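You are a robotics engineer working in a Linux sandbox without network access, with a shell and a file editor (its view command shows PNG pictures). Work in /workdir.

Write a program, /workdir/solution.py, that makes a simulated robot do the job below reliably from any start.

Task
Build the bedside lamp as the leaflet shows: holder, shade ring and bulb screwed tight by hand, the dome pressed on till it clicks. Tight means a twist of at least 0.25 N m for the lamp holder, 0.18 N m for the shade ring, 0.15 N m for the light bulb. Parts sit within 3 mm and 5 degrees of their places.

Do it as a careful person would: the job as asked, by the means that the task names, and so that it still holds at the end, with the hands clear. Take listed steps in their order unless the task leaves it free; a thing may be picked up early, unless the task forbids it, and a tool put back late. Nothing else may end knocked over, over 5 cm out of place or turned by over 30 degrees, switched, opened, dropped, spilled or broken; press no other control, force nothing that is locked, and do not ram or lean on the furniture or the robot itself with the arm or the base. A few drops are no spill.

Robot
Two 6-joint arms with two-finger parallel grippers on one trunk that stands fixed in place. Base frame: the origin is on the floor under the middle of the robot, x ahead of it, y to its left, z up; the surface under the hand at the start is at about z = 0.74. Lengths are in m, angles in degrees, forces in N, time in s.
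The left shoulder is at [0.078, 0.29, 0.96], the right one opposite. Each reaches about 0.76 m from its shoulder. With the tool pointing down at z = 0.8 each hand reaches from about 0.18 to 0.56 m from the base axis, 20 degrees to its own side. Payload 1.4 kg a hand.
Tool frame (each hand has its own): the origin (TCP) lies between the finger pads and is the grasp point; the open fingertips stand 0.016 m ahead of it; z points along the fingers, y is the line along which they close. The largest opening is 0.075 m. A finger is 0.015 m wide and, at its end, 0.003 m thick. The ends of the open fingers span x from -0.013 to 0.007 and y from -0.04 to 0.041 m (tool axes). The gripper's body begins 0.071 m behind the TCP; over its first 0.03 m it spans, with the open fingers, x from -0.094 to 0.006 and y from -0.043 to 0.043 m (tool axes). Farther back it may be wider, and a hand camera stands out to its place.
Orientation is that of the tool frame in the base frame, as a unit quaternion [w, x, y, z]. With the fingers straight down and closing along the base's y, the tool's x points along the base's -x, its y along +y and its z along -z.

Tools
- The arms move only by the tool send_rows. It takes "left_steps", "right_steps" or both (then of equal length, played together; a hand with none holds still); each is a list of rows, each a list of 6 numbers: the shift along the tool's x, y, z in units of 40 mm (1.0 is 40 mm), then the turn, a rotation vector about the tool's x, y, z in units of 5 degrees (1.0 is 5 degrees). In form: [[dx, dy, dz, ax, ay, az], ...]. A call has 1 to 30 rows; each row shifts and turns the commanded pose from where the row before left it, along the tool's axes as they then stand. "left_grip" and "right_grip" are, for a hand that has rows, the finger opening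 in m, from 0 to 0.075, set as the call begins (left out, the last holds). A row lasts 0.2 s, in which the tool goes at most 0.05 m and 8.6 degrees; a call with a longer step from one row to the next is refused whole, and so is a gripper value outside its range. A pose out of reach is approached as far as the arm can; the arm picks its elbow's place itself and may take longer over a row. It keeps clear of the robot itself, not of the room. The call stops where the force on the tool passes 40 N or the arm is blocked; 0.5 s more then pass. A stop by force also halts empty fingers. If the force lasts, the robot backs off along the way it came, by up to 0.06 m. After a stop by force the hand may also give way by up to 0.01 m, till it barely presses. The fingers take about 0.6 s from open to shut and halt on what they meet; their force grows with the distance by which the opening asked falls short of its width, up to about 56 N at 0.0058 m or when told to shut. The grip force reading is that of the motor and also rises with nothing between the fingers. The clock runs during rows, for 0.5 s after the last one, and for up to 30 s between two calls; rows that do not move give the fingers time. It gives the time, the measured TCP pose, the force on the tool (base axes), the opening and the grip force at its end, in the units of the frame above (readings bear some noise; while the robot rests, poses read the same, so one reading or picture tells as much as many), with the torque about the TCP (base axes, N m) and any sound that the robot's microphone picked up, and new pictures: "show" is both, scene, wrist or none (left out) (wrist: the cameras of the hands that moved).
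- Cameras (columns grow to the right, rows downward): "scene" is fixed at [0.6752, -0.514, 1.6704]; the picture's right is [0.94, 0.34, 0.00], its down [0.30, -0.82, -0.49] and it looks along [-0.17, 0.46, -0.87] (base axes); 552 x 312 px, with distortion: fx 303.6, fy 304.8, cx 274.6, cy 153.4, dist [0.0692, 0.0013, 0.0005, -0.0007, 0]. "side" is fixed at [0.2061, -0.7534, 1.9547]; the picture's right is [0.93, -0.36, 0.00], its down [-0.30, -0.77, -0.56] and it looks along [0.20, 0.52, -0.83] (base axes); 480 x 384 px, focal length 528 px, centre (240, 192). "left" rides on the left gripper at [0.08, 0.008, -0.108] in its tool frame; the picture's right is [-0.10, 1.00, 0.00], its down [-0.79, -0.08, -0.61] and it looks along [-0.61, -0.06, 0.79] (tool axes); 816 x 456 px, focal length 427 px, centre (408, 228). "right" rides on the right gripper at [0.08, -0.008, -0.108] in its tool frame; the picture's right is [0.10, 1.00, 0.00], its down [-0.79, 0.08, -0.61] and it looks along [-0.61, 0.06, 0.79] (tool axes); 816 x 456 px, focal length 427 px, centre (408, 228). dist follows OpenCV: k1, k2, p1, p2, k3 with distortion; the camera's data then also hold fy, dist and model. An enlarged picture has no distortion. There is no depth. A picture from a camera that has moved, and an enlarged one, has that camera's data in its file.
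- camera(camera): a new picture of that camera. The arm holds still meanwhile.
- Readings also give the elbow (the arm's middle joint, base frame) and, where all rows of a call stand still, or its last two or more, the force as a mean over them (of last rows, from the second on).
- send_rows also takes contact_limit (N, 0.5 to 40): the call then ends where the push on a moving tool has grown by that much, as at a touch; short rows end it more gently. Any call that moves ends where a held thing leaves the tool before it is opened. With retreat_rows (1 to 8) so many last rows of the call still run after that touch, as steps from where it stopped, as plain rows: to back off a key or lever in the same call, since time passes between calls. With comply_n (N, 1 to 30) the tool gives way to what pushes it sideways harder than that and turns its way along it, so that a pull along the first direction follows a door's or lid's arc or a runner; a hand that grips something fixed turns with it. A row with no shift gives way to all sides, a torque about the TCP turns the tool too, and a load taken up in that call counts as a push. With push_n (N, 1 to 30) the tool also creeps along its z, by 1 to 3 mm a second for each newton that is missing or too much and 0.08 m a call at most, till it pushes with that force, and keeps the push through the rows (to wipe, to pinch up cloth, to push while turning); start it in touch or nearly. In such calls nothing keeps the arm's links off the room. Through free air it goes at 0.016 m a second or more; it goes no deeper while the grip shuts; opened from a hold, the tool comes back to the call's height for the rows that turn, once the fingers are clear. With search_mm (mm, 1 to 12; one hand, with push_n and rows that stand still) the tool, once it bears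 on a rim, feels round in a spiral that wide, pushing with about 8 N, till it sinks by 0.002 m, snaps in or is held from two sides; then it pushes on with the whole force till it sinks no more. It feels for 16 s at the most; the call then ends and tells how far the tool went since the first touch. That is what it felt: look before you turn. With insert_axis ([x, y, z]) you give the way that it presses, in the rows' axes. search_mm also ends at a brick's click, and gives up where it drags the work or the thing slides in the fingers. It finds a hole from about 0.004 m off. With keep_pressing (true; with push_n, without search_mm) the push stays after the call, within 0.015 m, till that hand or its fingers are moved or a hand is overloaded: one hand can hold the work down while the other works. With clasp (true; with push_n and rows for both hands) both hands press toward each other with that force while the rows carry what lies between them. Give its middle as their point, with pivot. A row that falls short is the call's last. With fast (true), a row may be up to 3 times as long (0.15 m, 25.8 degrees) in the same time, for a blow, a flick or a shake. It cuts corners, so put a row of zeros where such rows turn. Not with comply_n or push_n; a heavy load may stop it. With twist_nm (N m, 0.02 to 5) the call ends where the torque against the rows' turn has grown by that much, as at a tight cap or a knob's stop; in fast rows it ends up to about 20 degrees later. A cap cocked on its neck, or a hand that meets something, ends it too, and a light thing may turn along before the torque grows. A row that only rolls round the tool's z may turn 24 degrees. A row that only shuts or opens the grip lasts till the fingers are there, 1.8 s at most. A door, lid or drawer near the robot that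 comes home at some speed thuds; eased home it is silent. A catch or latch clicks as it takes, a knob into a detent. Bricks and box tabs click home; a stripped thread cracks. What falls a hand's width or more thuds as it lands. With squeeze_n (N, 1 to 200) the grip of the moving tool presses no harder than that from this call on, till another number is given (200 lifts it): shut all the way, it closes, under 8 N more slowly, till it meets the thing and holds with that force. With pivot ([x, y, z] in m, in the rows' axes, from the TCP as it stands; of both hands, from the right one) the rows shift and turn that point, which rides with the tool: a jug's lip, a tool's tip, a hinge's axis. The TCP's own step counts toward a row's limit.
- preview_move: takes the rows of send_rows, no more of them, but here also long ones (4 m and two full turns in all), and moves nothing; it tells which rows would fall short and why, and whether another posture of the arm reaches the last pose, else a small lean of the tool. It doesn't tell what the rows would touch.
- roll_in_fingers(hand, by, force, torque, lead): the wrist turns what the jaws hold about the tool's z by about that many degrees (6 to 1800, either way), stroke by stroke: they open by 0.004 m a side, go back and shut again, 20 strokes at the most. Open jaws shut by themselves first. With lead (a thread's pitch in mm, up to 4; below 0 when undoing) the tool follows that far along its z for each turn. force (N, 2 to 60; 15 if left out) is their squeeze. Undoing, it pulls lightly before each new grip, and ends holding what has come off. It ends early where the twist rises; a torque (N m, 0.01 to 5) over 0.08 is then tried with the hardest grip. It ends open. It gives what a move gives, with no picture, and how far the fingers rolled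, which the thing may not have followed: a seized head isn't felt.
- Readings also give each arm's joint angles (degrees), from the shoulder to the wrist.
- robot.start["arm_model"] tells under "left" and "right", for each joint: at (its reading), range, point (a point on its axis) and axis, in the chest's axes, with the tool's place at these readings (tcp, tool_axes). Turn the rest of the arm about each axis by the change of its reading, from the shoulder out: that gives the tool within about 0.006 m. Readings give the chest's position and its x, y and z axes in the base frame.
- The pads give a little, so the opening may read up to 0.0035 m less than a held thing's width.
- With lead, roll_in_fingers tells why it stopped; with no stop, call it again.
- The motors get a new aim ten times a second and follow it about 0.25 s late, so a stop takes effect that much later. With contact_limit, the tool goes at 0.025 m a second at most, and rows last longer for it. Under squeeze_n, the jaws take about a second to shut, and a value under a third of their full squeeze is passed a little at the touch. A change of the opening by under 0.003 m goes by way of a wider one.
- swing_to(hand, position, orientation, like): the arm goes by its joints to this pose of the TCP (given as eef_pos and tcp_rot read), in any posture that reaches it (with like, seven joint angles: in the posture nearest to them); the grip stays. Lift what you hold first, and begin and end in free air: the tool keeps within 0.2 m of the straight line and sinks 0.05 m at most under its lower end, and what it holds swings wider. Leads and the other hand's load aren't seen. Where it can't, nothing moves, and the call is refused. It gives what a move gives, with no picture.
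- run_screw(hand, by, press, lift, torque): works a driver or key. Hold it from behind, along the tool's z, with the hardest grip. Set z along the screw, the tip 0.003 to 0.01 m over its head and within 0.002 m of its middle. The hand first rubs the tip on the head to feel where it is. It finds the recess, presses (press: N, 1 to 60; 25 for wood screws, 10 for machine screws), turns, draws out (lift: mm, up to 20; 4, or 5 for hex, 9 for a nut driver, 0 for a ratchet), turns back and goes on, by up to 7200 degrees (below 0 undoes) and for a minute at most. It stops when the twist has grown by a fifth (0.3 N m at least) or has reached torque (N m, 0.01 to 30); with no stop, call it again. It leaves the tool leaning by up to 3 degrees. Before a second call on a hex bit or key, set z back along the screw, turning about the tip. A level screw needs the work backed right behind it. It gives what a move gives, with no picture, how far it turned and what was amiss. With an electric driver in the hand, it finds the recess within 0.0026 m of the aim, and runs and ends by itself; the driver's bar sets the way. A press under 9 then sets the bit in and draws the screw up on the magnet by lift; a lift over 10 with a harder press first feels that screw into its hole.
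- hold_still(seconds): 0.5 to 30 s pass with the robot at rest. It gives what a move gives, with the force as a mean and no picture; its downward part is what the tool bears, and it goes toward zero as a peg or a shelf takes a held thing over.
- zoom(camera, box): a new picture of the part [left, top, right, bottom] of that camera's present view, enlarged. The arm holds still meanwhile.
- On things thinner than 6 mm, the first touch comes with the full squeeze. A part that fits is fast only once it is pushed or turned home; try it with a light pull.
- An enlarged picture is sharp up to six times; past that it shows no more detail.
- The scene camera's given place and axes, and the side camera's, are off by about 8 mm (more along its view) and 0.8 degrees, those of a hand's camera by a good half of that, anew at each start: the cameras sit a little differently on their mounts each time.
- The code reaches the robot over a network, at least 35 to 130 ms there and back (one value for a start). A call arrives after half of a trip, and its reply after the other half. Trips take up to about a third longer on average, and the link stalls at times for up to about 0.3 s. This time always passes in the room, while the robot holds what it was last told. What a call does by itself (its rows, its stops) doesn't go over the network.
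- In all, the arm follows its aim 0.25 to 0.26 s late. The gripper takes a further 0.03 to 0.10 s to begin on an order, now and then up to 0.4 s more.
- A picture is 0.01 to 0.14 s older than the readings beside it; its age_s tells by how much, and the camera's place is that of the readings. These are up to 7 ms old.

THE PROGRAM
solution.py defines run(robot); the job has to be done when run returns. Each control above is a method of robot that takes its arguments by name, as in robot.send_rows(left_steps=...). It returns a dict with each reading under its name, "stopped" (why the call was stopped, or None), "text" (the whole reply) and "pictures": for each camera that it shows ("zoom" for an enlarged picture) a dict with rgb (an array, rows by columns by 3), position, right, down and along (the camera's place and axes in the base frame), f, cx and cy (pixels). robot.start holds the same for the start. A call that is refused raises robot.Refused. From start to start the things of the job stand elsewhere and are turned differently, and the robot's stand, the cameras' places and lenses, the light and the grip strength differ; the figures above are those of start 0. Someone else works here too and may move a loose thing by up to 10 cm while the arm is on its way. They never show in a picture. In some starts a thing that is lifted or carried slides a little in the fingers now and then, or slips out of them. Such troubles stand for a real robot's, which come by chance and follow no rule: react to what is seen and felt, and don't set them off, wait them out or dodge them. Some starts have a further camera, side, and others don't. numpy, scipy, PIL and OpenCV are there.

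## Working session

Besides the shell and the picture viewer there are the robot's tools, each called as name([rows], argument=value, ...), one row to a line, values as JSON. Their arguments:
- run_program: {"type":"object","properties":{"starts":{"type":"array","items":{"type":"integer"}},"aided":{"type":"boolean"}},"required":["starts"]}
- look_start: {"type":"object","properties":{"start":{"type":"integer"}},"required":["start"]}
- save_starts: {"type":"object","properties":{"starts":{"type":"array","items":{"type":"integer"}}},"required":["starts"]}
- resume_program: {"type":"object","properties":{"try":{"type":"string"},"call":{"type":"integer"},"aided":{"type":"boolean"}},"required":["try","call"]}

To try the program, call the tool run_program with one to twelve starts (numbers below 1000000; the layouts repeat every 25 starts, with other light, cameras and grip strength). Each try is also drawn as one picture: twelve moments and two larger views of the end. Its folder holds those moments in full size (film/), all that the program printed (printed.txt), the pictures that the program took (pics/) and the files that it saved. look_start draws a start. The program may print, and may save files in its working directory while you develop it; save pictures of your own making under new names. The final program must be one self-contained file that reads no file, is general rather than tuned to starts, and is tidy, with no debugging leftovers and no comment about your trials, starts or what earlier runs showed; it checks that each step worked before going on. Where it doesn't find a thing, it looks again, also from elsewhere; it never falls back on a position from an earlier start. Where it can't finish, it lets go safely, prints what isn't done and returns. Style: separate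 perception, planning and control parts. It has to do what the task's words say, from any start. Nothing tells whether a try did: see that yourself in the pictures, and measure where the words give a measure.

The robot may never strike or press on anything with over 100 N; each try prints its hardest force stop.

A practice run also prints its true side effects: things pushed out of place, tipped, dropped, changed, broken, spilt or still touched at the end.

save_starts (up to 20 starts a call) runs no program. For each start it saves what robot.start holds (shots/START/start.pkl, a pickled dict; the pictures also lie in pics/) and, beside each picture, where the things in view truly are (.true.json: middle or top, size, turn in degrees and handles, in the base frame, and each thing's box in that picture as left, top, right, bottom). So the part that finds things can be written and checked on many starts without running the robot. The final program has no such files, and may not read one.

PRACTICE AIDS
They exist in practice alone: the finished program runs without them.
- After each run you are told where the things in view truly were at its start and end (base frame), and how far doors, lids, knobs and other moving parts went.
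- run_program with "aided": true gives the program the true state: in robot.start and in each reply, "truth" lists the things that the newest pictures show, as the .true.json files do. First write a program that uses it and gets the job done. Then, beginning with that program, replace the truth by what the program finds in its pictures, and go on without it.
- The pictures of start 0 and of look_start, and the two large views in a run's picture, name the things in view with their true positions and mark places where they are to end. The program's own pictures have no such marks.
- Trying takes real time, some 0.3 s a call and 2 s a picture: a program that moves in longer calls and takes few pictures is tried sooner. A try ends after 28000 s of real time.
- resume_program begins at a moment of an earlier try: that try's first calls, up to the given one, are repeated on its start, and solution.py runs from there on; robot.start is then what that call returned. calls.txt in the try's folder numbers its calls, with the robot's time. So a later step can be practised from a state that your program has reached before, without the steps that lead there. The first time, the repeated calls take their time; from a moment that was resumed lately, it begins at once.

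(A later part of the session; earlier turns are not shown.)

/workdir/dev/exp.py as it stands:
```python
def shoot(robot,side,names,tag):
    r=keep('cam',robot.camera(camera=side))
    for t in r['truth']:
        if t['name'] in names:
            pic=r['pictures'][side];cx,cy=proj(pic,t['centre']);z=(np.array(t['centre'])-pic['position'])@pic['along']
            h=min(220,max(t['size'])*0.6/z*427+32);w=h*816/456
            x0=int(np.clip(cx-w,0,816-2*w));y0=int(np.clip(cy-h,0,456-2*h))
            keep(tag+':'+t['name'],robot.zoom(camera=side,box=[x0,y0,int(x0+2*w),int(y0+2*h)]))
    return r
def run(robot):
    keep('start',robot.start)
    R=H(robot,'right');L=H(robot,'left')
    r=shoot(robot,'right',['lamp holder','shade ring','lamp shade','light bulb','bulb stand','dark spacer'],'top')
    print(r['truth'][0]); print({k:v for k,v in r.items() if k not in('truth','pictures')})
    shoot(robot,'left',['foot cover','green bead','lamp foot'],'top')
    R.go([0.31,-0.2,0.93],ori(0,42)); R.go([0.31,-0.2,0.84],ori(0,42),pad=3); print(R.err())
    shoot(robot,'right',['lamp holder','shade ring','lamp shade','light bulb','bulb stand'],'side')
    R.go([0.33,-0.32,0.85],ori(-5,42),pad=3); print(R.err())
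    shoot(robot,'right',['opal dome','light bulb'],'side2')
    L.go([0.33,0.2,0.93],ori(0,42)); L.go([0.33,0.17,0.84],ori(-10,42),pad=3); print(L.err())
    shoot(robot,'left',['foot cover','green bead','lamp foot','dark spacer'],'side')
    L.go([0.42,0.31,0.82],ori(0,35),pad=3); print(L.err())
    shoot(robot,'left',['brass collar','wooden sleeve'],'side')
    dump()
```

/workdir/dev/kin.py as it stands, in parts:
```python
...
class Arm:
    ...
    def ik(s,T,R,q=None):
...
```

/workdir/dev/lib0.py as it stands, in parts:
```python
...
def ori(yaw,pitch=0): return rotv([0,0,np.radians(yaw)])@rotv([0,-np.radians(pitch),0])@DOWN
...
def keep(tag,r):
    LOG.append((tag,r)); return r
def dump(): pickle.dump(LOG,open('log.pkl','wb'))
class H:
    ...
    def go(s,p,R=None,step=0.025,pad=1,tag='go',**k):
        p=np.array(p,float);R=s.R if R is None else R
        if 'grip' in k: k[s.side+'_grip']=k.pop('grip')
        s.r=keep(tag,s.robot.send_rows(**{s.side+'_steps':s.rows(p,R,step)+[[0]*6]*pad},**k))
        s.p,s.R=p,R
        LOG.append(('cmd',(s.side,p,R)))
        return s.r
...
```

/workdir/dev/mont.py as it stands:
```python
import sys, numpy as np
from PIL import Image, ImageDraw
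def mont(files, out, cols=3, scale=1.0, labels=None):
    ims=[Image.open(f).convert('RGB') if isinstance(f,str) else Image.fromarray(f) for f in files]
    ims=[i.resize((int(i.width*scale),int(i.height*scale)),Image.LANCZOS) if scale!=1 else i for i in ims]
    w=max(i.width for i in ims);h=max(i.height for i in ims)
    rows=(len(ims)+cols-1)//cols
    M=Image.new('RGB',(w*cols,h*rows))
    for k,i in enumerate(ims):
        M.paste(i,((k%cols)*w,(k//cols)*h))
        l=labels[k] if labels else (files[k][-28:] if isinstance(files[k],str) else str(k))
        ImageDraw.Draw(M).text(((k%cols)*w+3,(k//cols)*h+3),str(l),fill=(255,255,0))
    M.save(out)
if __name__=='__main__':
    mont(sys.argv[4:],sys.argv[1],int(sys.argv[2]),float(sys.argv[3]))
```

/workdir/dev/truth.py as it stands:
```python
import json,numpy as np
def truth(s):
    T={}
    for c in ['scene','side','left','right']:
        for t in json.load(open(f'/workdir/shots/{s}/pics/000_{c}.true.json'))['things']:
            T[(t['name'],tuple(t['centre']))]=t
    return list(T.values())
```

View /workdir/view/a.png

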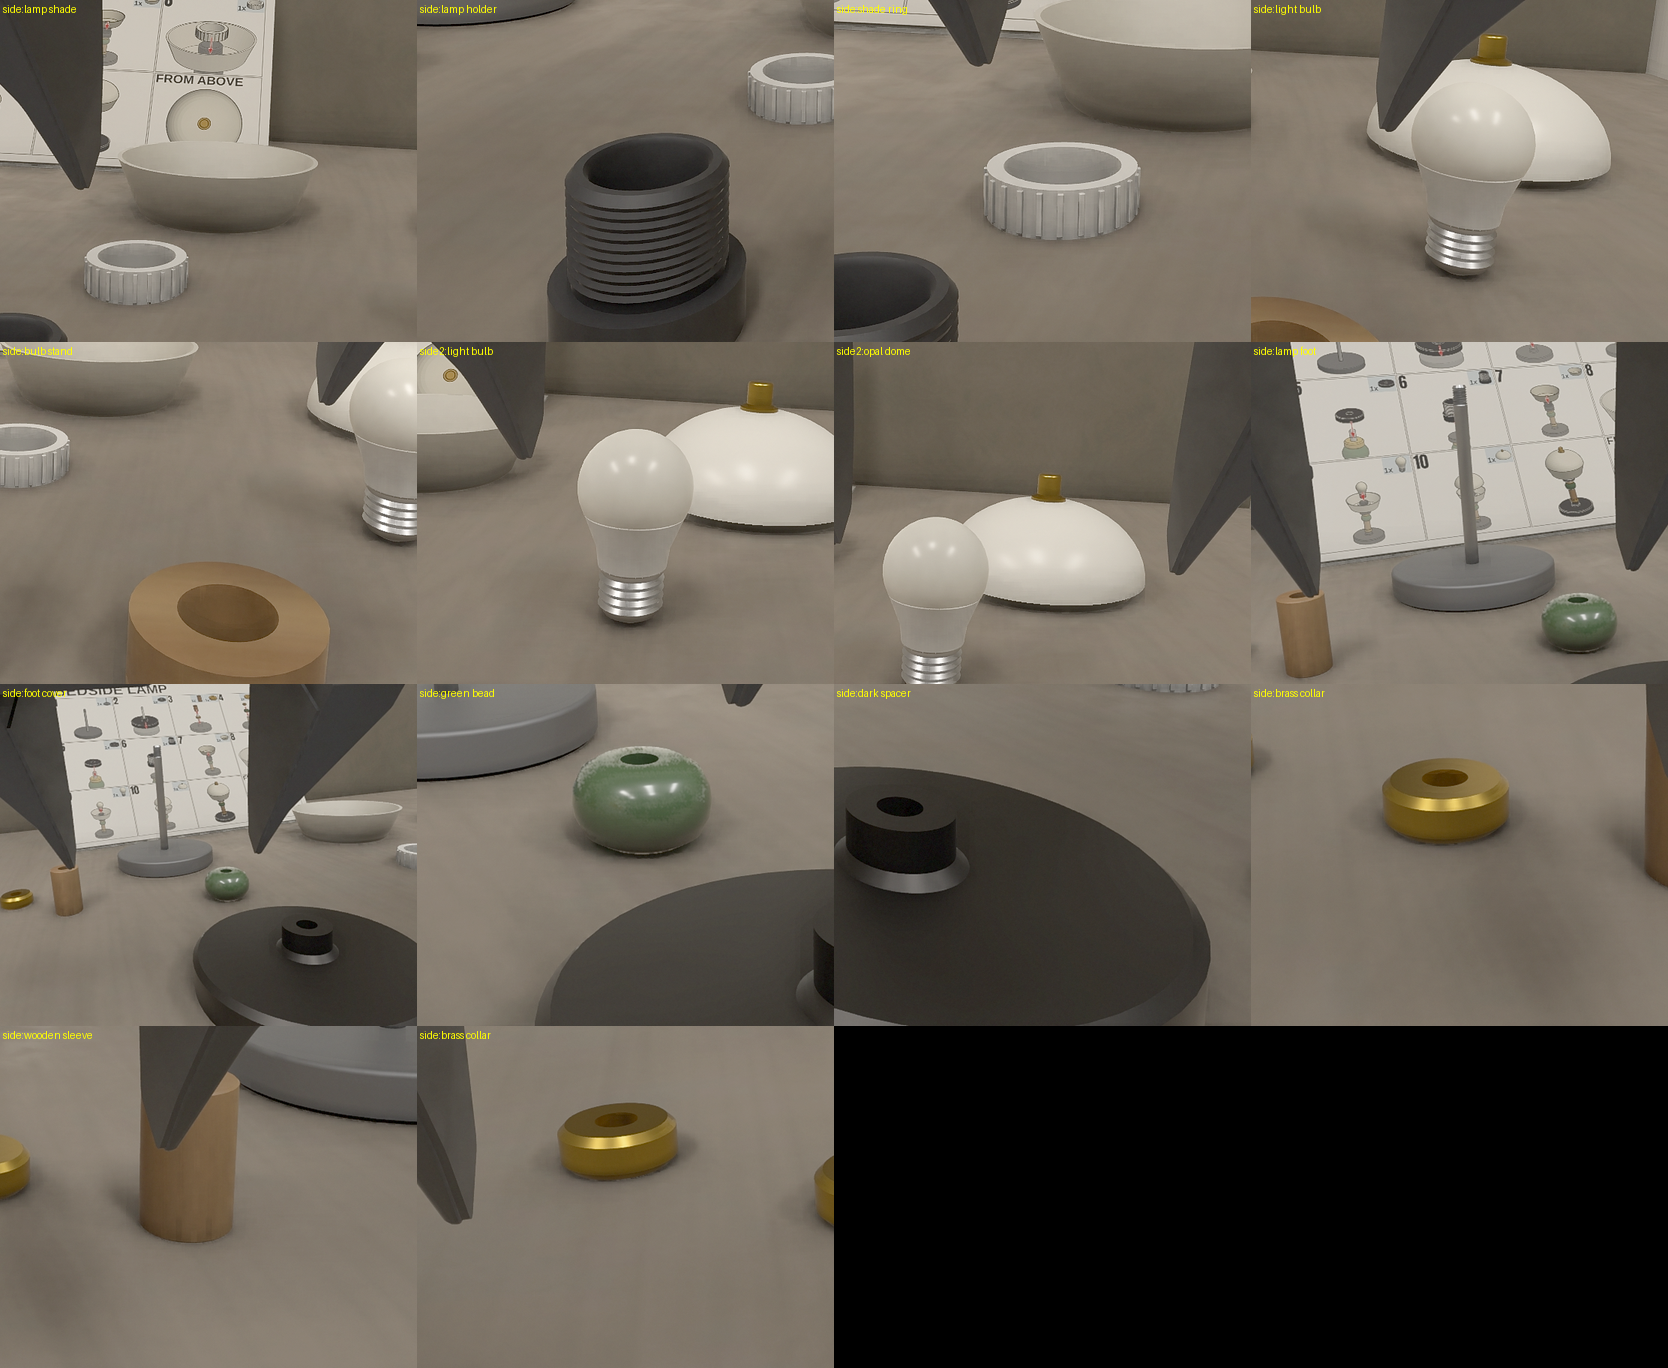

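```bash
cd /workdir; cat > dev/vis.py <<'E'
import numpy as np, cv2
from scipy.spatial.transform import Rotation as Rot
def rotv(v): return Rot.from_rotvec(v).as_matrix()
def arc(r0,z0,a,b,t0,t1,n=14):
    t=np.radians(np.linspace(t0,t1,n)); return list(zip(r0+a*np.cos(t),z0+b*np.sin(t)))
class Shape:
    def __init__(s,pts,skip=()):
        P=np.array(pts,float)/1000; s.P=P
        s.radius=P[:,0].max(); s.height=P[:,1].max()
        d=np.roll(P,-1,0)-P; L=np.hypot(*d.T); n=np.c_[d[:,1],-d[:,0]]/np.maximum(L,1e-9)[:,None]
        npv=np.roll(n,1,0); turn=np.degrees(np.arccos(np.clip((n*npv).sum(1),-1,1)))
        sharp=turn>25
        mid=n+npv; mid/=np.maximum(np.linalg.norm(mid,axis=1),1e-9)[:,None]
        S=[]
        step=max(s.radius,s.height)/40
        for k in range(len(P)):
            k1=(k+1)%len(P)
            if P[k,0]<1e-6 and P[k1,0]<1e-6: continue
            a=n[k] if sharp[k] else mid[k]; b=n[k] if sharp[k1] else mid[k1]
            for t in np.linspace(0,1,int(L[k]/step)+2):
                S.append(np.r_[P[k]+t*d[k],a+t*(b-a)])
        s.S=np.array(S)
        s.creases=P[[k for k in range(len(P)) if sharp[k] and P[k,0]>1e-4 and k not in skip]]
        s.res=0.00025
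        m=np.zeros((int(s.height/s.res)+9,int(s.radius/s.res)+9),np.uint8)
        cv2.fillPoly(m,[np.round((P/s.res+[0,4])*16).astype(np.int32)],1,shift=4)
        m=np.c_[m[:,:1].repeat(3,1),m]
        s.solid=cv2.erode(m,np.ones((3,3),np.uint8))[:,3:]>0
    def hides(s,X,c,n=70):
        d=c-X; d/=np.linalg.norm(d,axis=1)[:,None]
        ctr=np.array([0,0,s.height/2]);Rb=np.hypot(s.radius,s.height/2)
        tc=((ctr-X)*d).sum(1); h=np.sqrt(np.maximum(Rb**2-((ctr-X)**2).sum(1)+tc**2,0))
        t0=np.maximum(tc-h,0.0004);t1=np.maximum(tc+h,t0)
        t=t0[:,None]+(t1-t0)[:,None]*np.linspace(0,1,n)**1.5
        Q=X[:,None]+t[...,None]*d[:,None]
        i=np.clip(Q[...,2]/s.res+4.5,0,s.solid.shape[0]-1).astype(int); j=np.clip(np.hypot(Q[...,0],Q[...,1])/s.res+0.5,0,s.solid.shape[1]-1).astype(int)
        return s.solid[i,j].any(1)
    def edges(s,c,n=72):
        ph=np.arctan2(c[1],c[0])+(np.arange(n)+0.5)*2*np.pi/n; co,si=np.cos(ph),np.sin(ph)
        r,z,nr,nz=s.S.T; rho=np.hypot(c[0],c[1]); ph0=np.arctan2(c[1],c[0])
        g=(nr*r+nz*(z-c[2]))[:,None]-nr[:,None]*rho*np.cos(ph-ph0)
        i,j=np.nonzero(g[:-1]*g[1:]<0); w=(g[i,j]/(g[i,j]-g[i+1,j]))[:,None]
        A=s.S[i]*(1-w)+s.S[i+1]*w; pa=ph[j]
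        with np.errstate(all='ignore'): k=(nr*r+nz*(z-c[2]))/(nr*rho)
        ok=np.abs(k)<1; dk=np.arccos(k[ok])
        A=np.r_[A,s.S[ok],s.S[ok]]; pa=np.r_[pa,ph0+dk,ph0-dk]
        X=np.c_[A[:,0]*np.cos(pa),A[:,0]*np.sin(pa),A[:,1]]; M=np.c_[A[:,2]*np.cos(pa),A[:,2]*np.sin(pa),A[:,3]]
        kind=np.zeros(len(X),int)
        for q,(cr,cz) in enumerate(s.creases):
            Y=np.c_[cr*co,cr*si,np.full(n,cz)]
            X=np.r_[X,Y]; M=np.r_[M,np.cross(np.c_[-si,co,np.zeros(n)],Y-c)]; kind=np.r_[kind,np.full(n,q+1)]
        v=~s.hides(X,c)
        return X[v],M[v],kind[v]
class View:
    def __init__(s,pic):
        s.rgb=pic['rgb']; s.f=pic['f']; s.c=np.array([pic['cx'],pic['cy']])-0.5
        s.R=Rot.from_matrix(np.c_[pic['right'],pic['down'],pic['along']]).as_matrix(); s.t=np.array(pic['position'],float)
        if 'dist' in pic:
            K=np.array([[pic['f'],0,s.c[0]],[0,pic['fy'],s.c[1]],[0,0,1]]);K2=K.copy();K2[1,1]=s.f
            s.rgb=cv2.undistort(s.rgb,K,np.array(pic['dist']),None,K2)
        s.img=np.log(cv2.GaussianBlur(s.rgb.astype(np.float32),(0,0),0.7)+12)
        s.h,s.w=s.rgb.shape[:2]
    def project(s,X):
        Y=(X-s.t)@s.R
        return Y[...,:2]/Y[...,2:]*s.f+s.c
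    def outline(s,shape,pos,axes=np.eye(3),spacing=3.0):
        X,M,kind=shape.edges((s.t-pos)@axes)
        X=X@axes.T+pos; N=(M@axes.T@s.R)[:,:2]; N/=np.maximum(np.linalg.norm(N,axis=1),1e-12)[:,None]
        u=s.project(X)
        ok=(u>2).all(1)&(u<[s.w-3,s.h-3]).all(1)&((X-s.t)@s.R[:,2]>0.02)
        X,N,u,kind=X[ok],N[ok],u[ok],kind[ok]
        _,i=np.unique((u//spacing)@[1,5000],return_index=True)
        return X[i],u[i],N[i],kind[i]
    def profiles(s,u,N,reach):
        o=np.arange(-reach-1,reach+1.01,1.0); T=np.c_[-N[:,1],N[:,0]]
        acc=0
        for k in(-1.0,0,1.0):
            p=(u[:,None]+o[:,None]*N[:,None]+k*T[:,None]).astype(np.float32)
            acc=acc+cv2.remap(s.img,p[...,0],p[...,1],cv2.INTER_LINEAR,borderMode=cv2.BORDER_REPLICATE)
        return np.linalg.norm(acc[:,2:]-acc[:,:-2],axis=2)/6
    def seek(s,u,N,reach):
        reach=int(np.ceil(reach))+1
        g=s.profiles(u,N,reach); o=np.arange(-reach,reach+1.0)
        peak=(g[:,1:-1]>=g[:,:-2])&(g[:,1:-1]>=g[:,2:])
        sc=peak*np.minimum(g[:,1:-1],0.08+0.1*g[:,1:-1])*np.exp(-2*(o[1:-1]/reach)**2)
        j=sc.argmax(1)+1; i=np.arange(len(u))
        a,b,c=g[i,j-1],g[i,j],g[i,j+1]
        off=o[j]+np.clip(0.5*(a-c)/np.minimum(a-2*b+c,-1e-6),-0.5,0.5)
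        return off,b*(sc.max(1)>0)
SH={
 'brass collar':Shape([(5.5,0),(13.5,0),(15,1.5),(15,9.5),(13.5,11),(5.5,11)]),
 'wooden sleeve':Shape([(5.5,0),(12,0),(12,40),(5.5,40)]),
 'green bead':Shape([(5.5,0)]+arc(8,12,12,12,-90,90)+[(5.5,24)]),
 'dark spacer':Shape([(5.5,0),(22,0),(22,9),(21,10),(5.5,10)]),
 'foot cover':Shape([(60,0),(62.5,0),(62.5,17),(59.5,20),(17,20),(14,23),(14,34),(5.5,34),(5.5,18),(60,18)]),
 'lamp foot':Shape([(0,0),(58,0),(58,16),(56,18),(5,18),(5,140),(3.5,142),(0,142)]),
 'lamp holder':Shape([(0,0),(23,0),(23,12),(19.5,12),(19.5,42),(17.5,44),(15,44),(14,43),(14,18),(0,18)]),
 'shade ring':Shape([(19,0),(25,0),(25,16),(19,16)]),
 'lamp shade':Shape([(20.5,0),(55,0),(70,40),(68,40),(53.5,2),(20.5,2)]),
 'light bulb':Shape([(0,0),(5,0),(13,6),(13,20),(14.5,21),(16,32)]+arc(0,53.5,22.5,22.5,-27,90)),
 'opal dome':Shape([(0,0),(66,0),(66,5)]+arc(0,5,70,55,0,81)+[(11,62),(7,62),(7,76),(0,76)]),
 'bulb stand':Shape([(0,0),(27,0),(27,23),(14,23),(14,5),(0,5)]),
}
def fit_camera(v,things,reaches=(14,10,7,5,3,2,2,2),prior=(0.02,0.1)):
    t0,R0=v.t.copy(),v.R.copy()
    for reach in reaches:
        D=[v.outline(SH[n],p) for n,p in things]
        X=np.concatenate([d[0] for d in D]);u=np.concatenate([d[1] for d in D]);N=np.concatenate([d[2] for d in D])
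        off,g=v.seek(u,N,reach)
        Y=(X-v.t)@v.R
        a=np.c_[N,-(N*Y[:,:2]).sum(1)/Y[:,2]]*v.f/Y[:,2:]@v.R.T
        J=np.c_[-a,-np.cross(X-v.t,a)]
        x=np.zeros(6);w0=np.clip(g/0.04,0,1)**2
        Pm=np.diag([1/prior[0]**2]*3+[1/prior[1]**2]*3);e0=np.r_[t0-v.t,Rot.from_matrix(R0@v.R.T).as_rotvec()]
        for it in range(6):
            w=w0/(1+((off-J@x)/(0.25*reach))**2)**2
            x=np.linalg.solve(J.T@(J*w[:,None])+Pm,J.T@(w*off)+Pm@e0)
        v.t=v.t+x[:3];v.R=rotv(x[3:])@v.R
    return ((np.abs(off)<1)&(g>0.02)).mean()
def coarse_camera(v,things,rng=60):
    gx=cv2.Sobel(v.img,cv2.CV_32F,1,0)/8;gy=cv2.Sobel(v.img,cv2.CV_32F,0,1)/8
    best=None;R0=v.R.copy()
    K=8;maps=[]
    for k in range(K):
        a=k*np.pi/K;m=np.minimum(np.linalg.norm(gx*np.cos(a)+gy*np.sin(a),axis=2),0.1)-np.minimum(np.linalg.norm(-gx*np.sin(a)+gy*np.cos(a),axis=2),0.1)
        maps.append(cv2.GaussianBlur(np.maximum(m,0),(0,0),3))
    maps=np.array(maps)
    D=[v.outline(SH[n],p,spacing=8) for n,p in things]
    X=np.concatenate([d[0] for d in D]);N=np.concatenate([d[2] for d in D])
    b=np.round(np.arctan2(N[:,1],N[:,0])/np.pi*K).astype(int)%K
    Y=(X-v.t)@v.R
    g=np.radians(np.arange(-7,7.1,0.5));rv=np.array([(a,c,e) for a in g for c in g for e in np.radians(np.arange(-6,6.1,1.5))])
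    Z=np.einsum('kij,ni->knj',Rot.from_rotvec(rv).as_matrix(),Y);u=(Z[...,:2]/Z[...,2:]*v.f+v.c).round().astype(int)
    ok=(u>=0).all(2)&(u<[v.w,v.h]).all(2)
    sc=(maps[b,np.clip(u[...,1],0,v.h-1),np.clip(u[...,0],0,v.w-1)]*ok).sum(1)
    v.R=v.R@rotv(rv[sc.argmax()])
def things_of(truth):
    return [(t['name'],np.array(t['centre'][:2]+[t['foot_top_z'][0]])) for t in truth if t['name'] in SH and t['tilt']<3]
def overlay(v,things,scale=1,gamma=0.6,spacing=3):
    im=(255*(v.rgb/255)**gamma).astype(np.uint8)
    im=cv2.resize(im,None,fx=scale,fy=scale,interpolation=cv2.INTER_CUBIC)
    for th in things:
        X,u,N,k=v.outline(SH[th[0]],*th[1:],spacing=spacing)
        for p,kk in zip(u,k):
            q=((p+0.5)*scale-0.5).round().astype(int)
            im[q[1],q[0]]=(255,0,0) if kk==0 else (0,255,255)
    return im
E
python3 - <<'E'
import sys; sys.path.insert(0,'dev')
from vis import *
from truth import truth
import pickle,time
np.set_printoptions(linewidth=200,suppress=True,precision=1)
from mont import mont
ims=[]
for s in range(0,16):
    d=pickle.load(open(f'shots/{s}/start.pkl','rb'));th=things_of(truth(s))
    for side in('left','right'):
        v=View(d['pictures'][side]);t0,R0=v.t.copy(),v.R.copy()
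        coarse_camera(v,th);q=fit_camera(v,th)
        tcp=np.array(d[side+'_eef_pos']);dR=v.R@R0.T
        print(s,side,f'{q:.2f} dcam',(v.t-t0)*1000,'rot',np.degrees(Rot.from_matrix(dR).as_rotvec()),'dtcp',(v.t+dR@(tcp-t0)-tcp)*1000)
        if s<2: ims.append(overlay(v,th))
mont(ims,'view/a.png',2)
E
```

```text
0 left 0.53 dcam [-5.9  3.2  6.6] rot [0.9 1.  0.3] dtcp [-7.8  5.2  5. ]
0 right 0.66 dcam [-7.   2.7 -0.8] rot [ 0.7 -1.4 -0. ] dtcp [-4.4  4.1  1.3]
1 left 0.48 dcam [2.  3.4 0.5] rot [ 1.5 -1.1 -1.4] dtcp [3.9 4.2 1.9]
1 right 0.61 dcam [ 6.1  1.7 -2.7] rot [ 1.7  0.1 -2.3] dtcp [ 6.1  1.8 -2.6]
2 left 0.57 dcam [4.7 5.8 4.5] rot [ 2.3  1.3 -1.9] dtcp [2.  7.5 2.3]
2 right 0.56 dcam [-3.9 -2.3  2.9] rot [ 1.9 -0.9  0.1] dtcp [-2.2  1.2  4.6]
3 left 0.54 dcam [ 6.3 -0.7  4.6] rot [1.3 2.9 2.7] dtcp [1.1 5.4 0.5]
3 right 0.64 dcam [-8.2  3.8 -1.5] rot [-1.9 -2.6  1.8] dtcp [-3.8  2.9  1.8]
4 left 0.56 dcam [-8.3  9.1 14.1] rot [-0.2 -1.5 -0.5] dtcp [-5.6  7.9 16.2]
4 right 0.55 dcam [ 2.4 -0.9  4.8] rot [-1.4  1.9 -3.5] dtcp [-0.9 -8.3  2.1]
5 left 0.55 dcam [-1.3 -6.2 -6.8] rot [ 2.1 -1.9  2.2] dtcp [ 2.3  0.7 -4.3]
5 right 0.47 dcam [ 7.6  9.4 -2.2] rot [ 1.3  3.8 -1. ] dtcp [ 0.4 10.6 -7. ]
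6 left 0.53 dcam [1.3 2.1 3.1] rot [-0.7 -0.3 -0.2] dtcp [1.9 0.4 3.7]
6 right 0.50 dcam [ 13.  -11.9   1.9] rot [-3.3  4.5  2.6] dtcp [  3.8 -14.6  -4.6]
7 left 0.55 dcam [ 7.9 -4.4  2.9] rot [0.9 2.3 3.7] dtcp [ 4.   2.3 -0.3]
7 right 0.65 dcam [-19.8  10.6   4.7] rot [ 1.2 -3.1 -1.7] dtcp [-14.1  10.3   9.3]
8 left 0.53 dcam [ 1.4  5.7 -5.7] rot [ 3.3 -0.5 -1. ] dtcp [ 2.2 10.4 -5.3]
8 right 0.61 dcam [-8.9 -7.6  3.5] rot [ 1.2 -1.5  3. ] dtcp [-6.7 -1.3  5.9]
9 left 0.50 dcam [ 5.6 -8.2 -0.6] rot [1.7 0.7 5.1] dtcp [ 4.7  1.9 -1.7]
9 right 0.63 dcam [ 7.  -0.7  6.1] rot [-0.8  0.5  3.1] dtcp [5.4 2.  5.2]
10 left 0.57 dcam [-0.5  4.5  9.5] rot [-0.8  2.5  0. ] dtcp [-5.2  3.   6.2]
10 right 0.62 dcam [-2.9 -1.  -8.2] rot [ 0.4 -1.7  0.3] dtcp [ 0.2  0.2 -5.7]
11 left 0.55 dcam [ 7.6  7.1 -2.3] rot [ 0.9  0.6 -0.7] dtcp [ 6.4  8.  -3.3]
11 right 0.52 dcam [-2.9 -0.7  4.8] rot [ 1.7  0.1 -0.2] dtcp [-3.1  2.2  4.9]
12 left 0.55 dcam [12.4 -1.2  4.5] rot [4.1 4.7 2. ] dtcp [ 3.4  9.3 -2. ]
12 right 0.56 dcam [0.  1.4 4.5] rot [1.6 2.  0.7] dtcp [-3.8  5.5  2.1]
13 left 0.35 dcam [12.5 25.5 10.8] rot [ 1.   0.7 -4.5] dtcp [10.6 21.2  9.6]
13 right 0.66 dcam [-5.2 -3.1  2.6] rot [ 1.  -0.2  0.8] dtcp [-4.9  0.   3.2]
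14 left 0.57 dcam [-8.8 -3.8 -5.9] rot [-1.3 -3.8 -0.4] dtcp [-1.9 -6.7 -0.1]
14 right 0.65 dcam [-7.2  1.5  2.1] rot [ 1.6 -1.3 -2.2] dtcp [-4.6  1.4  4.1]
15 left 0.59 dcam [ 5.6 -0.6 -3.1] rot [1.6 0.5 0.7] dtcp [ 4.7  3.4 -4. ]
15 right 0.61 dcam [-11.2 -11.  -13.5] rot [-0.3 -5.2  3.7] dtcp [-2.2 -6.2 -6. ]
```

View /workdir/view/a.png

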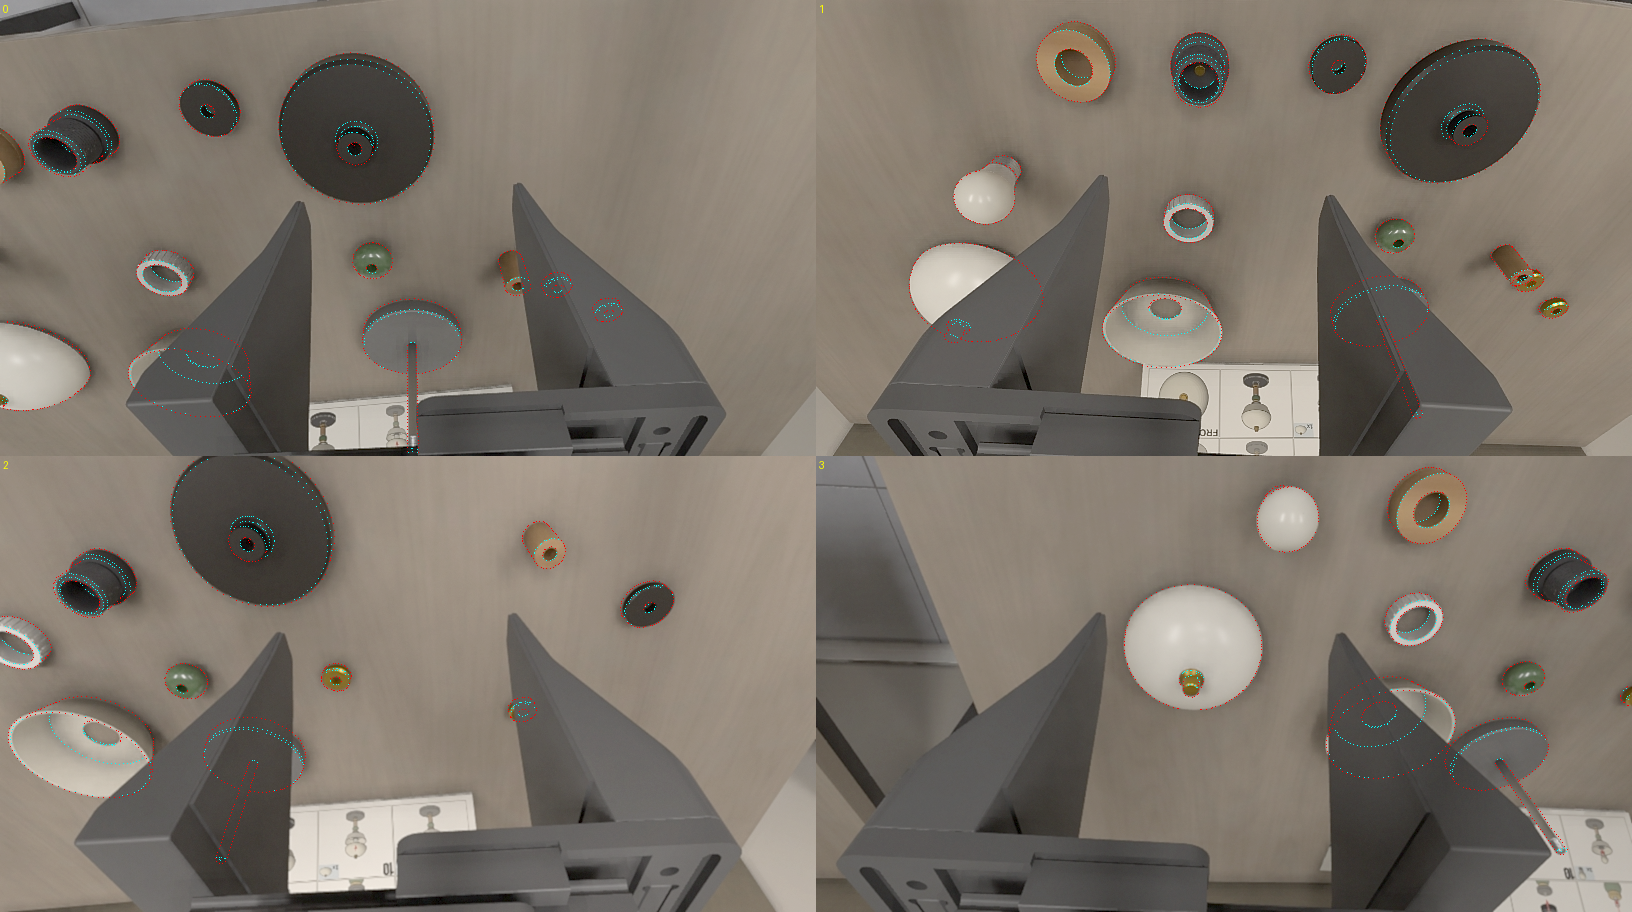

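```bash
cd /workdir; cat > dev/fitprof.py <<'E'
import sys; sys.path.insert(0,'/workdir/dev')
import vis
from vis import *
from truth import truth
import pickle
from mont import mont
np.set_printoptions(linewidth=200,suppress=True,precision=1)
def sup(r0,a,b,e,n=16):
    t=np.linspace(-np.pi/2,np.pi/2,n); return list(zip(r0+a*np.abs(np.cos(t))**e,b+b*np.sign(np.sin(t))*np.abs(np.sin(t))**e))
F={
 'brass collar':(lambda h,c,d,H:[(h,0),(15-c,0),(15,d),(15,H-d),(15-c,H),(h,H)],[5.5,1.5,1.5,11]),
 'wooden sleeve':(lambda h,H:[(h,0),(12,0),(12,H),(h,H)],[5.5,40]),
 'green bead':(lambda h,r0,b:[(h,0)]+arc(r0,b,20-r0,b,-90,90)+[(h,2*b)],[5.5,8,12]),
 'dark spacer':(lambda h,c,H:[(h,0),(22,0),(22,H-c),(22-c,H),(h,H)],[5.5,1,10]),
 'foot cover':(lambda R,z1,r2,z2,r3,z3,r4,z4,H,h:[(60,0),(R,0),(R,z1),(r2,z2),(r3,z3),(r4,z4),(r4,H),(h,H),(h,18),(60,18)],[62.5,17,59.5,20,17,20,14,23,34,5.5]),
 'lamp foot':(lambda R,z1,r2,z2,rs,H:[(0,0),(R,0),(R,z1),(r2,z2),(rs,z2),(rs,H-2),(3,H),(0,H)],[58,15,56,17,5,142]),
 'lamp holder':(lambda R,z1,r2,z3,r4,H,r5,r6,z6,z7:[(0,0),(R,0),(R,z1),(r2,z1),(r2,z3),(r4,H),(r5,H),(r6,z6),(r6,z7),(0,z7)],[23,12,18,42,16.5,44,14.5,13.5,43,18]),
 'shade ring':(lambda h,R,H:[(h,0),(R,0),(R,H),(h,H)],[19,24.5,16]),
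 'lamp shade':(lambda h,r1,R,H,w,z,r2:[(h,0),(r1,0),(R,H),(R-w,H),(r2,z),(h,z)],[20.5,55,70,40,2,2,53]),
 'light bulb':(lambda r0,r1,z1,z2,r3,r4,z4,zc,R,b:[(0,0),(r0,0),(r1,z1),(r1,z2),(r3,z2+1),(r4,z4)]+arc(0,zc,R,b,-27,90),[5,13,6,20,14.5,16,32,53.5,22.5,22.5]),
 'opal dome':(lambda r0,z0,R,b,rb,zb,rk,H:[(0,0),(r0,0),(r0,z0)]+arc(0,z0,R,b,0,81)+[(rb,zb),(rk,zb),(rk,H),(0,H)],[66,5,70,55,11,62,7,76]),
 'bulb stand':(lambda R,H,h,z:[(0,0),(R,0),(R,H),(h,H),(h,z),(0,z)],[27,23,14,5]),
}
L=pickle.load(open('/workdir/runs/008_start0/log.pkl','rb'));th=things_of(truth(0))
views=[]
for t,r in L:
    if t=='cam':
        v=View(list(r['pictures'].values())[0]);coarse_camera(v,th);fit_camera(v,th);base=v
    elif ':' in t:
        v=View(r['pictures']['zoom']);v.R,v.t=base.R.copy(),base.t.copy();views.append((t,v))
ims=[];lab=[]
for name,(fn,p) in F.items():
    p=np.array(p,float);p0=p.copy()
    obs=[]
    for t,v in views:
        for n,pos in th:
            if n==name and (t.endswith(name)):
                X,u,N,k=v.outline(SH[n],pos)
                if len(u)>60: obs.append([v,pos.copy(),pos.copy(),t])
    for reach in(12,9,7,5,4,3,3,2,2):
        S=Shape(fn(*p));dP=[(np.array(fn(*(p+0.01*e)))/1000-S.P)/0.01 for e in np.eye(len(p))]
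        n=len(p)+3*len(obs);Js=[];offs=[];ws=[]
        for i,(v,pos,pos0,t) in enumerate(obs):
            X,u,N,k=v.outline(S,pos);off,g=v.seek(u,N,reach)
            Y=(X-v.t)@v.R;a=np.c_[N,-(N*Y[:,:2]).sum(1)/Y[:,2]]*v.f/Y[:,2:]@v.R.T
            l=X-pos;rz=np.c_[np.hypot(l[:,0],l[:,1]),l[:,2]];er=l[:,:2]/np.maximum(rz[:,:1],1e-9)
            A=S.P;B=np.roll(A,-1,0);tt=np.clip(((rz[:,None]-A)*(B-A)).sum(2)/np.maximum(((B-A)**2).sum(1),1e-12),0,1)
            kk=np.linalg.norm(A+tt[...,None]*(B-A)-rz[:,None],axis=2).argmin(1);tk=tt[np.arange(len(X)),kk][:,None]
            J=np.zeros((len(X),n))
            for j,d in enumerate(dP):
                e=d[kk]*(1-tk)+d[(kk+1)%len(A)]*tk
                J[:,j]=(a*np.c_[er*e[:,:1],e[:,1]]).sum(1)
            J[:,len(p)+3*i:len(p)+3*i+3]=a/1000
            Js.append(J);offs.append(off);ws.append(np.clip(g/0.03,0,1)**2)
        J=np.concatenate(Js);off=np.concatenate(offs);w0=np.concatenate(ws)
        Pm=np.diag([1/1.0]*len(p)+[4.0]*3*len(obs))*3;e0=np.r_[p0-p,np.concatenate([(o[2]-o[1])*1000 for o in obs])]
        x=np.zeros(n)
        for it in range(6):
            w=w0/(1+((off-J@x)/(0.3*reach))**2)**2
            x=np.linalg.solve(J.T@(J*w[:,None])+Pm,J.T@(w*off)+Pm@e0)
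        p+=x[:len(p)]
        for i,o in enumerate(obs): o[1]+=x[len(p)+3*i:len(p)+3*i+3]/1000
    print(name,p,[((o[1]-o[2])*1000) for o in obs])
    SH[name]=Shape(fn(*p))
    for v,pos,_,t in obs:
        im=overlay(v,[(name,pos)],spacing=5);c=v.project(pos+[0,0,SH[name].height/2]).astype(int)
        x0=np.clip(c[0]-205,0,816-410);y0=np.clip(c[1]-170,0,456-340)
        ims.append(im[y0:y0+340,x0:x0+410][::-1,::-1].copy());lab.append(t)
mont(ims,'/workdir/view/a.png',5,1,lab)
E
python3 dev/fitprof.py | sed 's/array//g'
```

```text
brass collar [ 5.4  2.1  2.1 11.1] [([-0.2,  0.3, -0.4]), ([-0.2,  1. , -0.5]), ([-0.2,  0.3, -0.4]), ([-0.2,  1. , -0.5])]
wooden sleeve [ 5.6 39.6] [([-0.1, -0.1, -0.3])]
green bead [ 5.4  9.4 12.1] [([-0.7, -0.4, -0.5]), ([-0.2, -0.3, -0.3])]
dark spacer [ 5.5  1.  10.1] [([0.3, 0.4, 0. ]), ([0.3, 0.1, 0.1])]
foot cover [62.2 16.2 59.3 19.2 16.  20.4 13.  23.6 34.3  5.3] [([-0.2, -0.3, -0.1]), ([ 0. , -0.1,  0.1])]
lamp foot [ 57.1  15.   57.6  16.3   4.6 141.2] [([0.2, 0.1, 0.2]), ([0.1, 0.2, 0.1])]
lamp holder [23.  12.6 18.7 41.4 17.  43.8 14.7 14.7 43.8 17. ] [([-0.2,  0.1,  0. ]), ([-0.1,  0.4, -0.1])]
shade ring [19.  24.5 16. ] [([-0. , -0.1, -0.1]), ([-0.1, -0.1, -0. ])]
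lamp shade [19.3 53.9 70.  39.2  0.4  2.1 52.2] [([-0.1,  0.4, -0.3]), ([0.1, 0.4, 0.6])]
light bulb [ 5.8 12.9  6.4 20.5 13.6 15.5 32.2 53.8 22.4 22.6] [([-0.5, -0. , -0.2]), ([ 0.2, -0.2,  0. ]), ([ 0. , -0.1,  0.2])]
opal dome [65.9  5.1 70.7 54.4 11.  61.8  7.1 75.2] [([-0. ,  0. , -0.2])]
bulb stand [26.9 23.1 13.7  5. ] [([-0.1, -0.1,  0. ]), ([-0.1, -0. , -0.1])]
```

View /workdir/view/a.png

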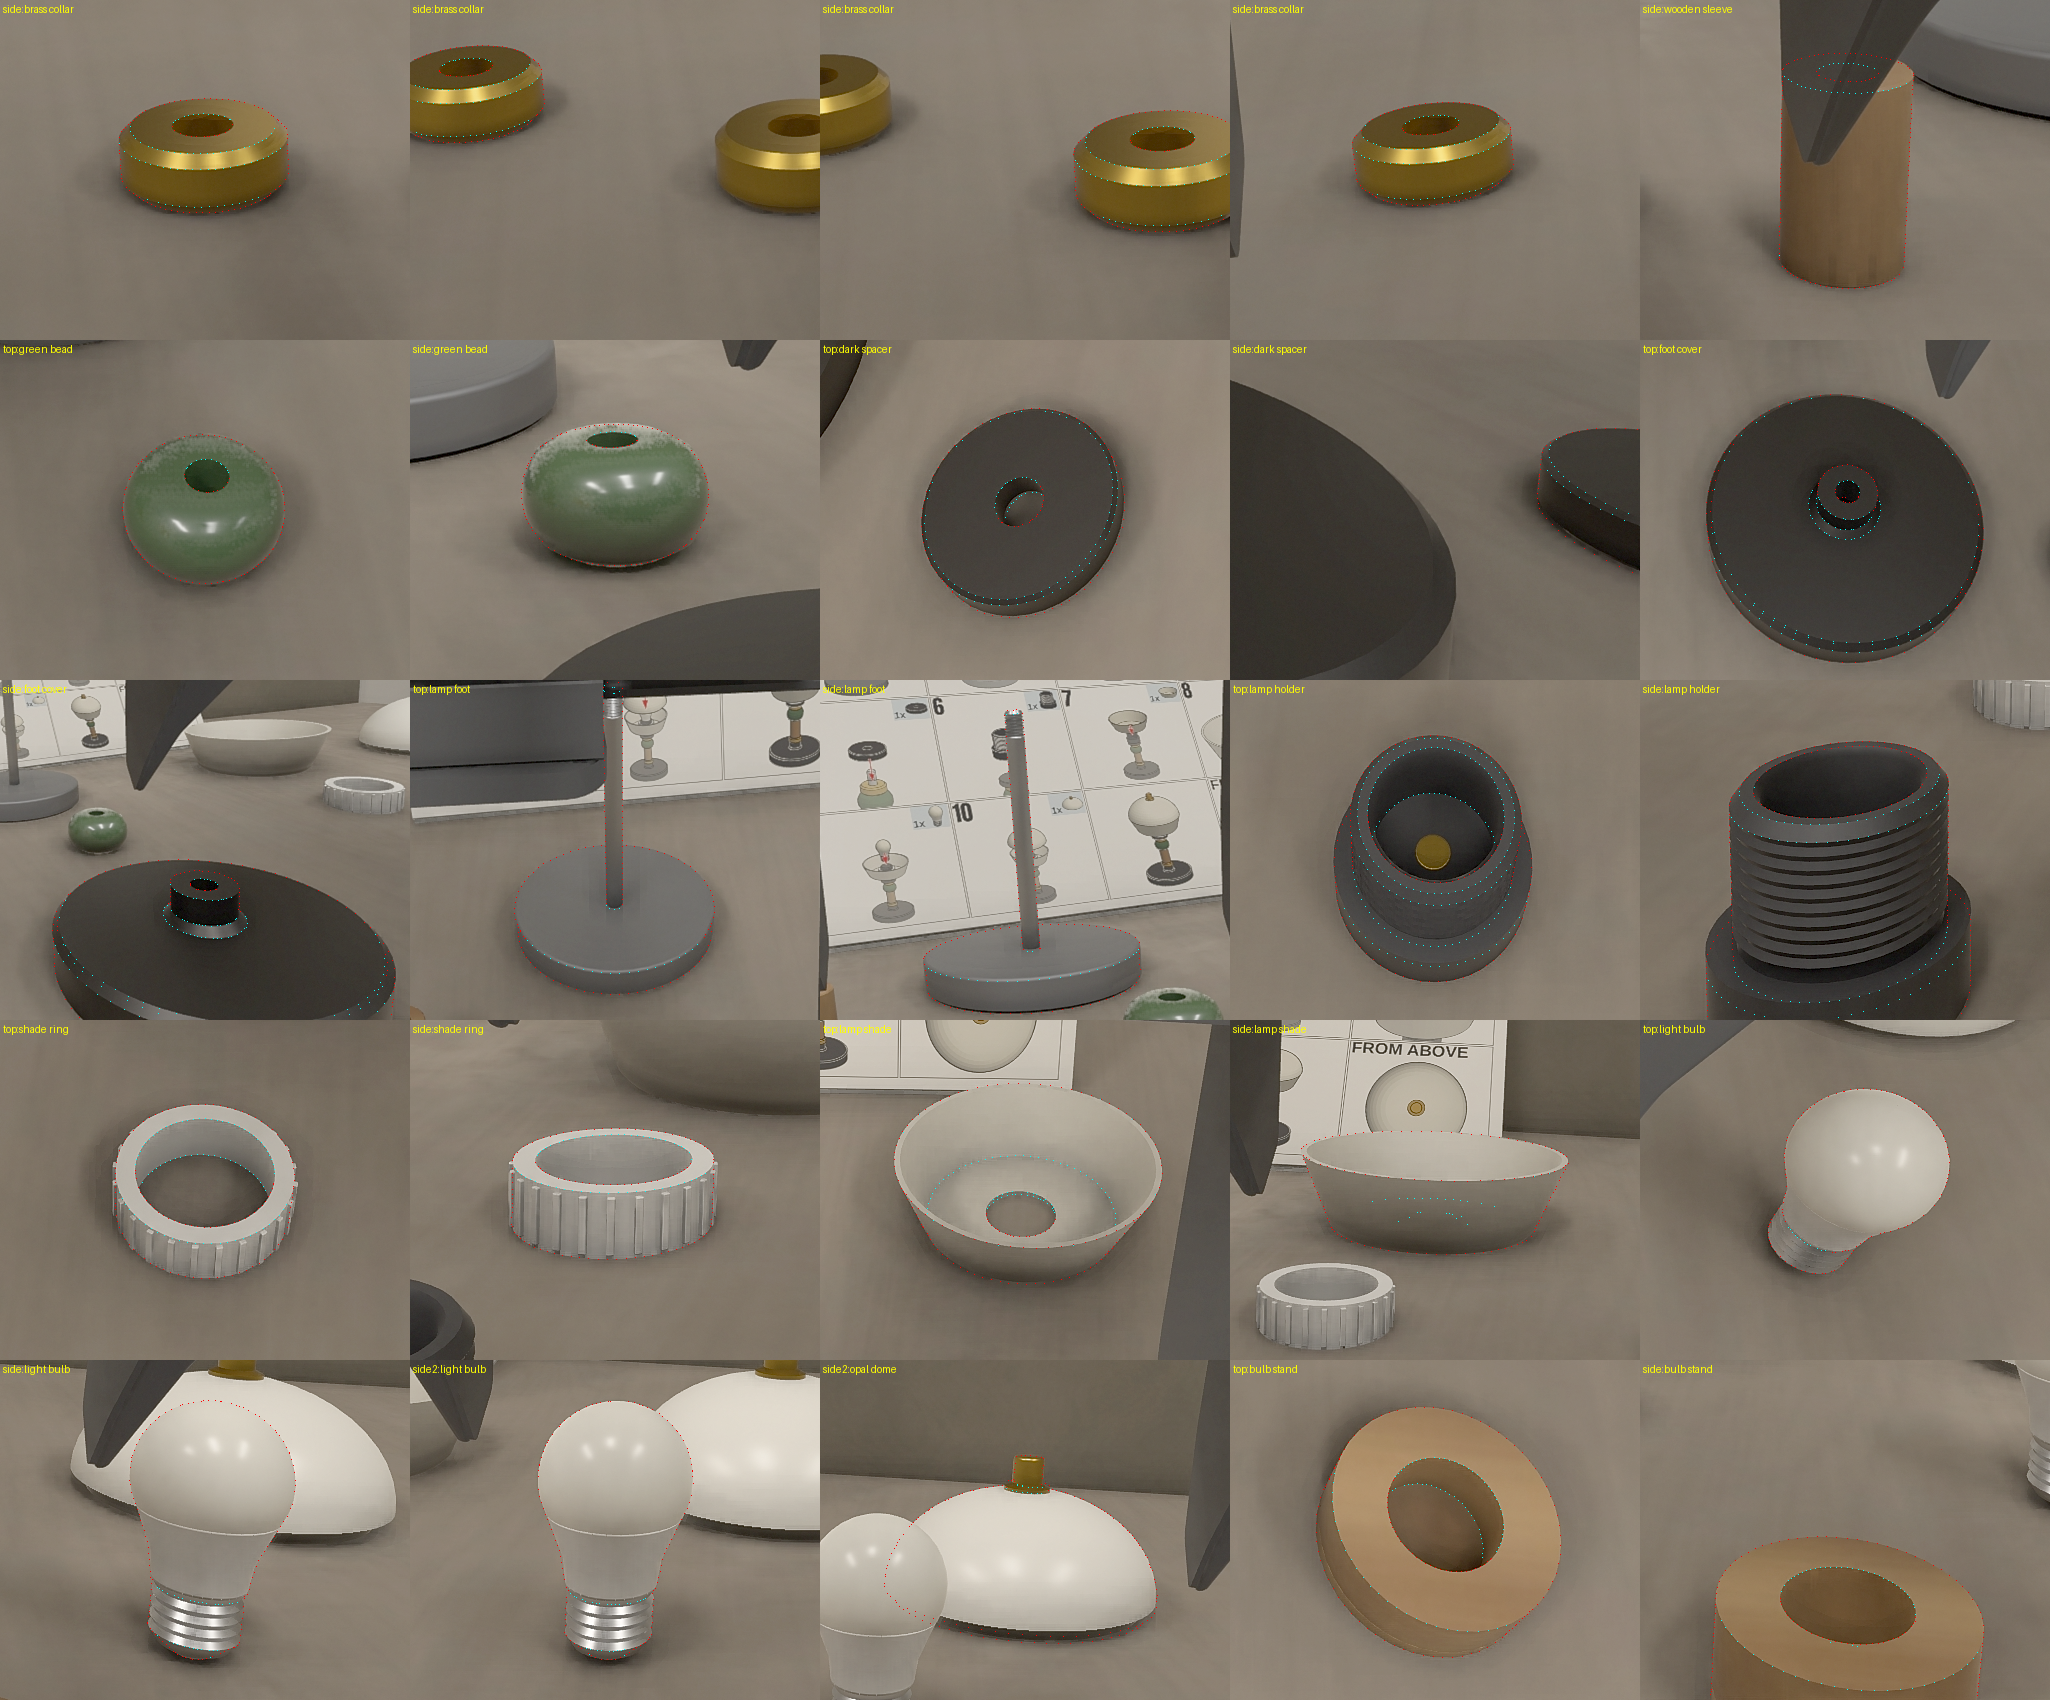

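```bash
cd /workdir; cat > dev/exp.py <<'E'
import sys; sys.path.insert(0,'/workdir/dev')
import kin
def run(robot):
    keep('start',robot.start)
    rng=np.random.default_rng(1)
    R=H(robot,'right');L=H(robot,'left')
    L.go([0.2,0.45,0.95],ori(30,0))
    for h,sg in((R,-1),(L,1)):
        a=kin.Arm(robot.start['arm_model'][h.side]);n=0
        while n<22:
            r=rng.uniform(0.25,0.6);az=rng.uniform(-45,5)*sg;z=rng.uniform(0.92,1.0)
            pitch=rng.uniform(0,35);yaw=az+rng.uniform(-45,45)
            p=np.array([0.06+r*np.cos(np.radians(az)),0.3*sg+r*np.sin(np.radians(az)),z])
            look=p+0.2*np.array([np.cos(np.radians(yaw)),np.sin(np.radians(yaw)),0])
            if p[0]>0.56 or not(-0.35<look[1]<0.25) or not a.ik(p,ori(yaw,pitch))[1]: continue
            h.go(p,ori(yaw,pitch),step=0.04,pad=2,show='wrist');n+=1
            if n%7==0:
                for d in([0.03,0,0],[0,0.03,0],[0,0,0.02]):
                    for s in(1,-1):
                        h.go(p+s*np.array(d),pad=0);h.go(p,pad=2,show='wrist')
        h.go([0.2,0.45*sg,0.95],ori(30*sg,0))
    dump()
E
cat dev/lib0.py dev/exp.py > solution.py
```

```text
(no output)
```

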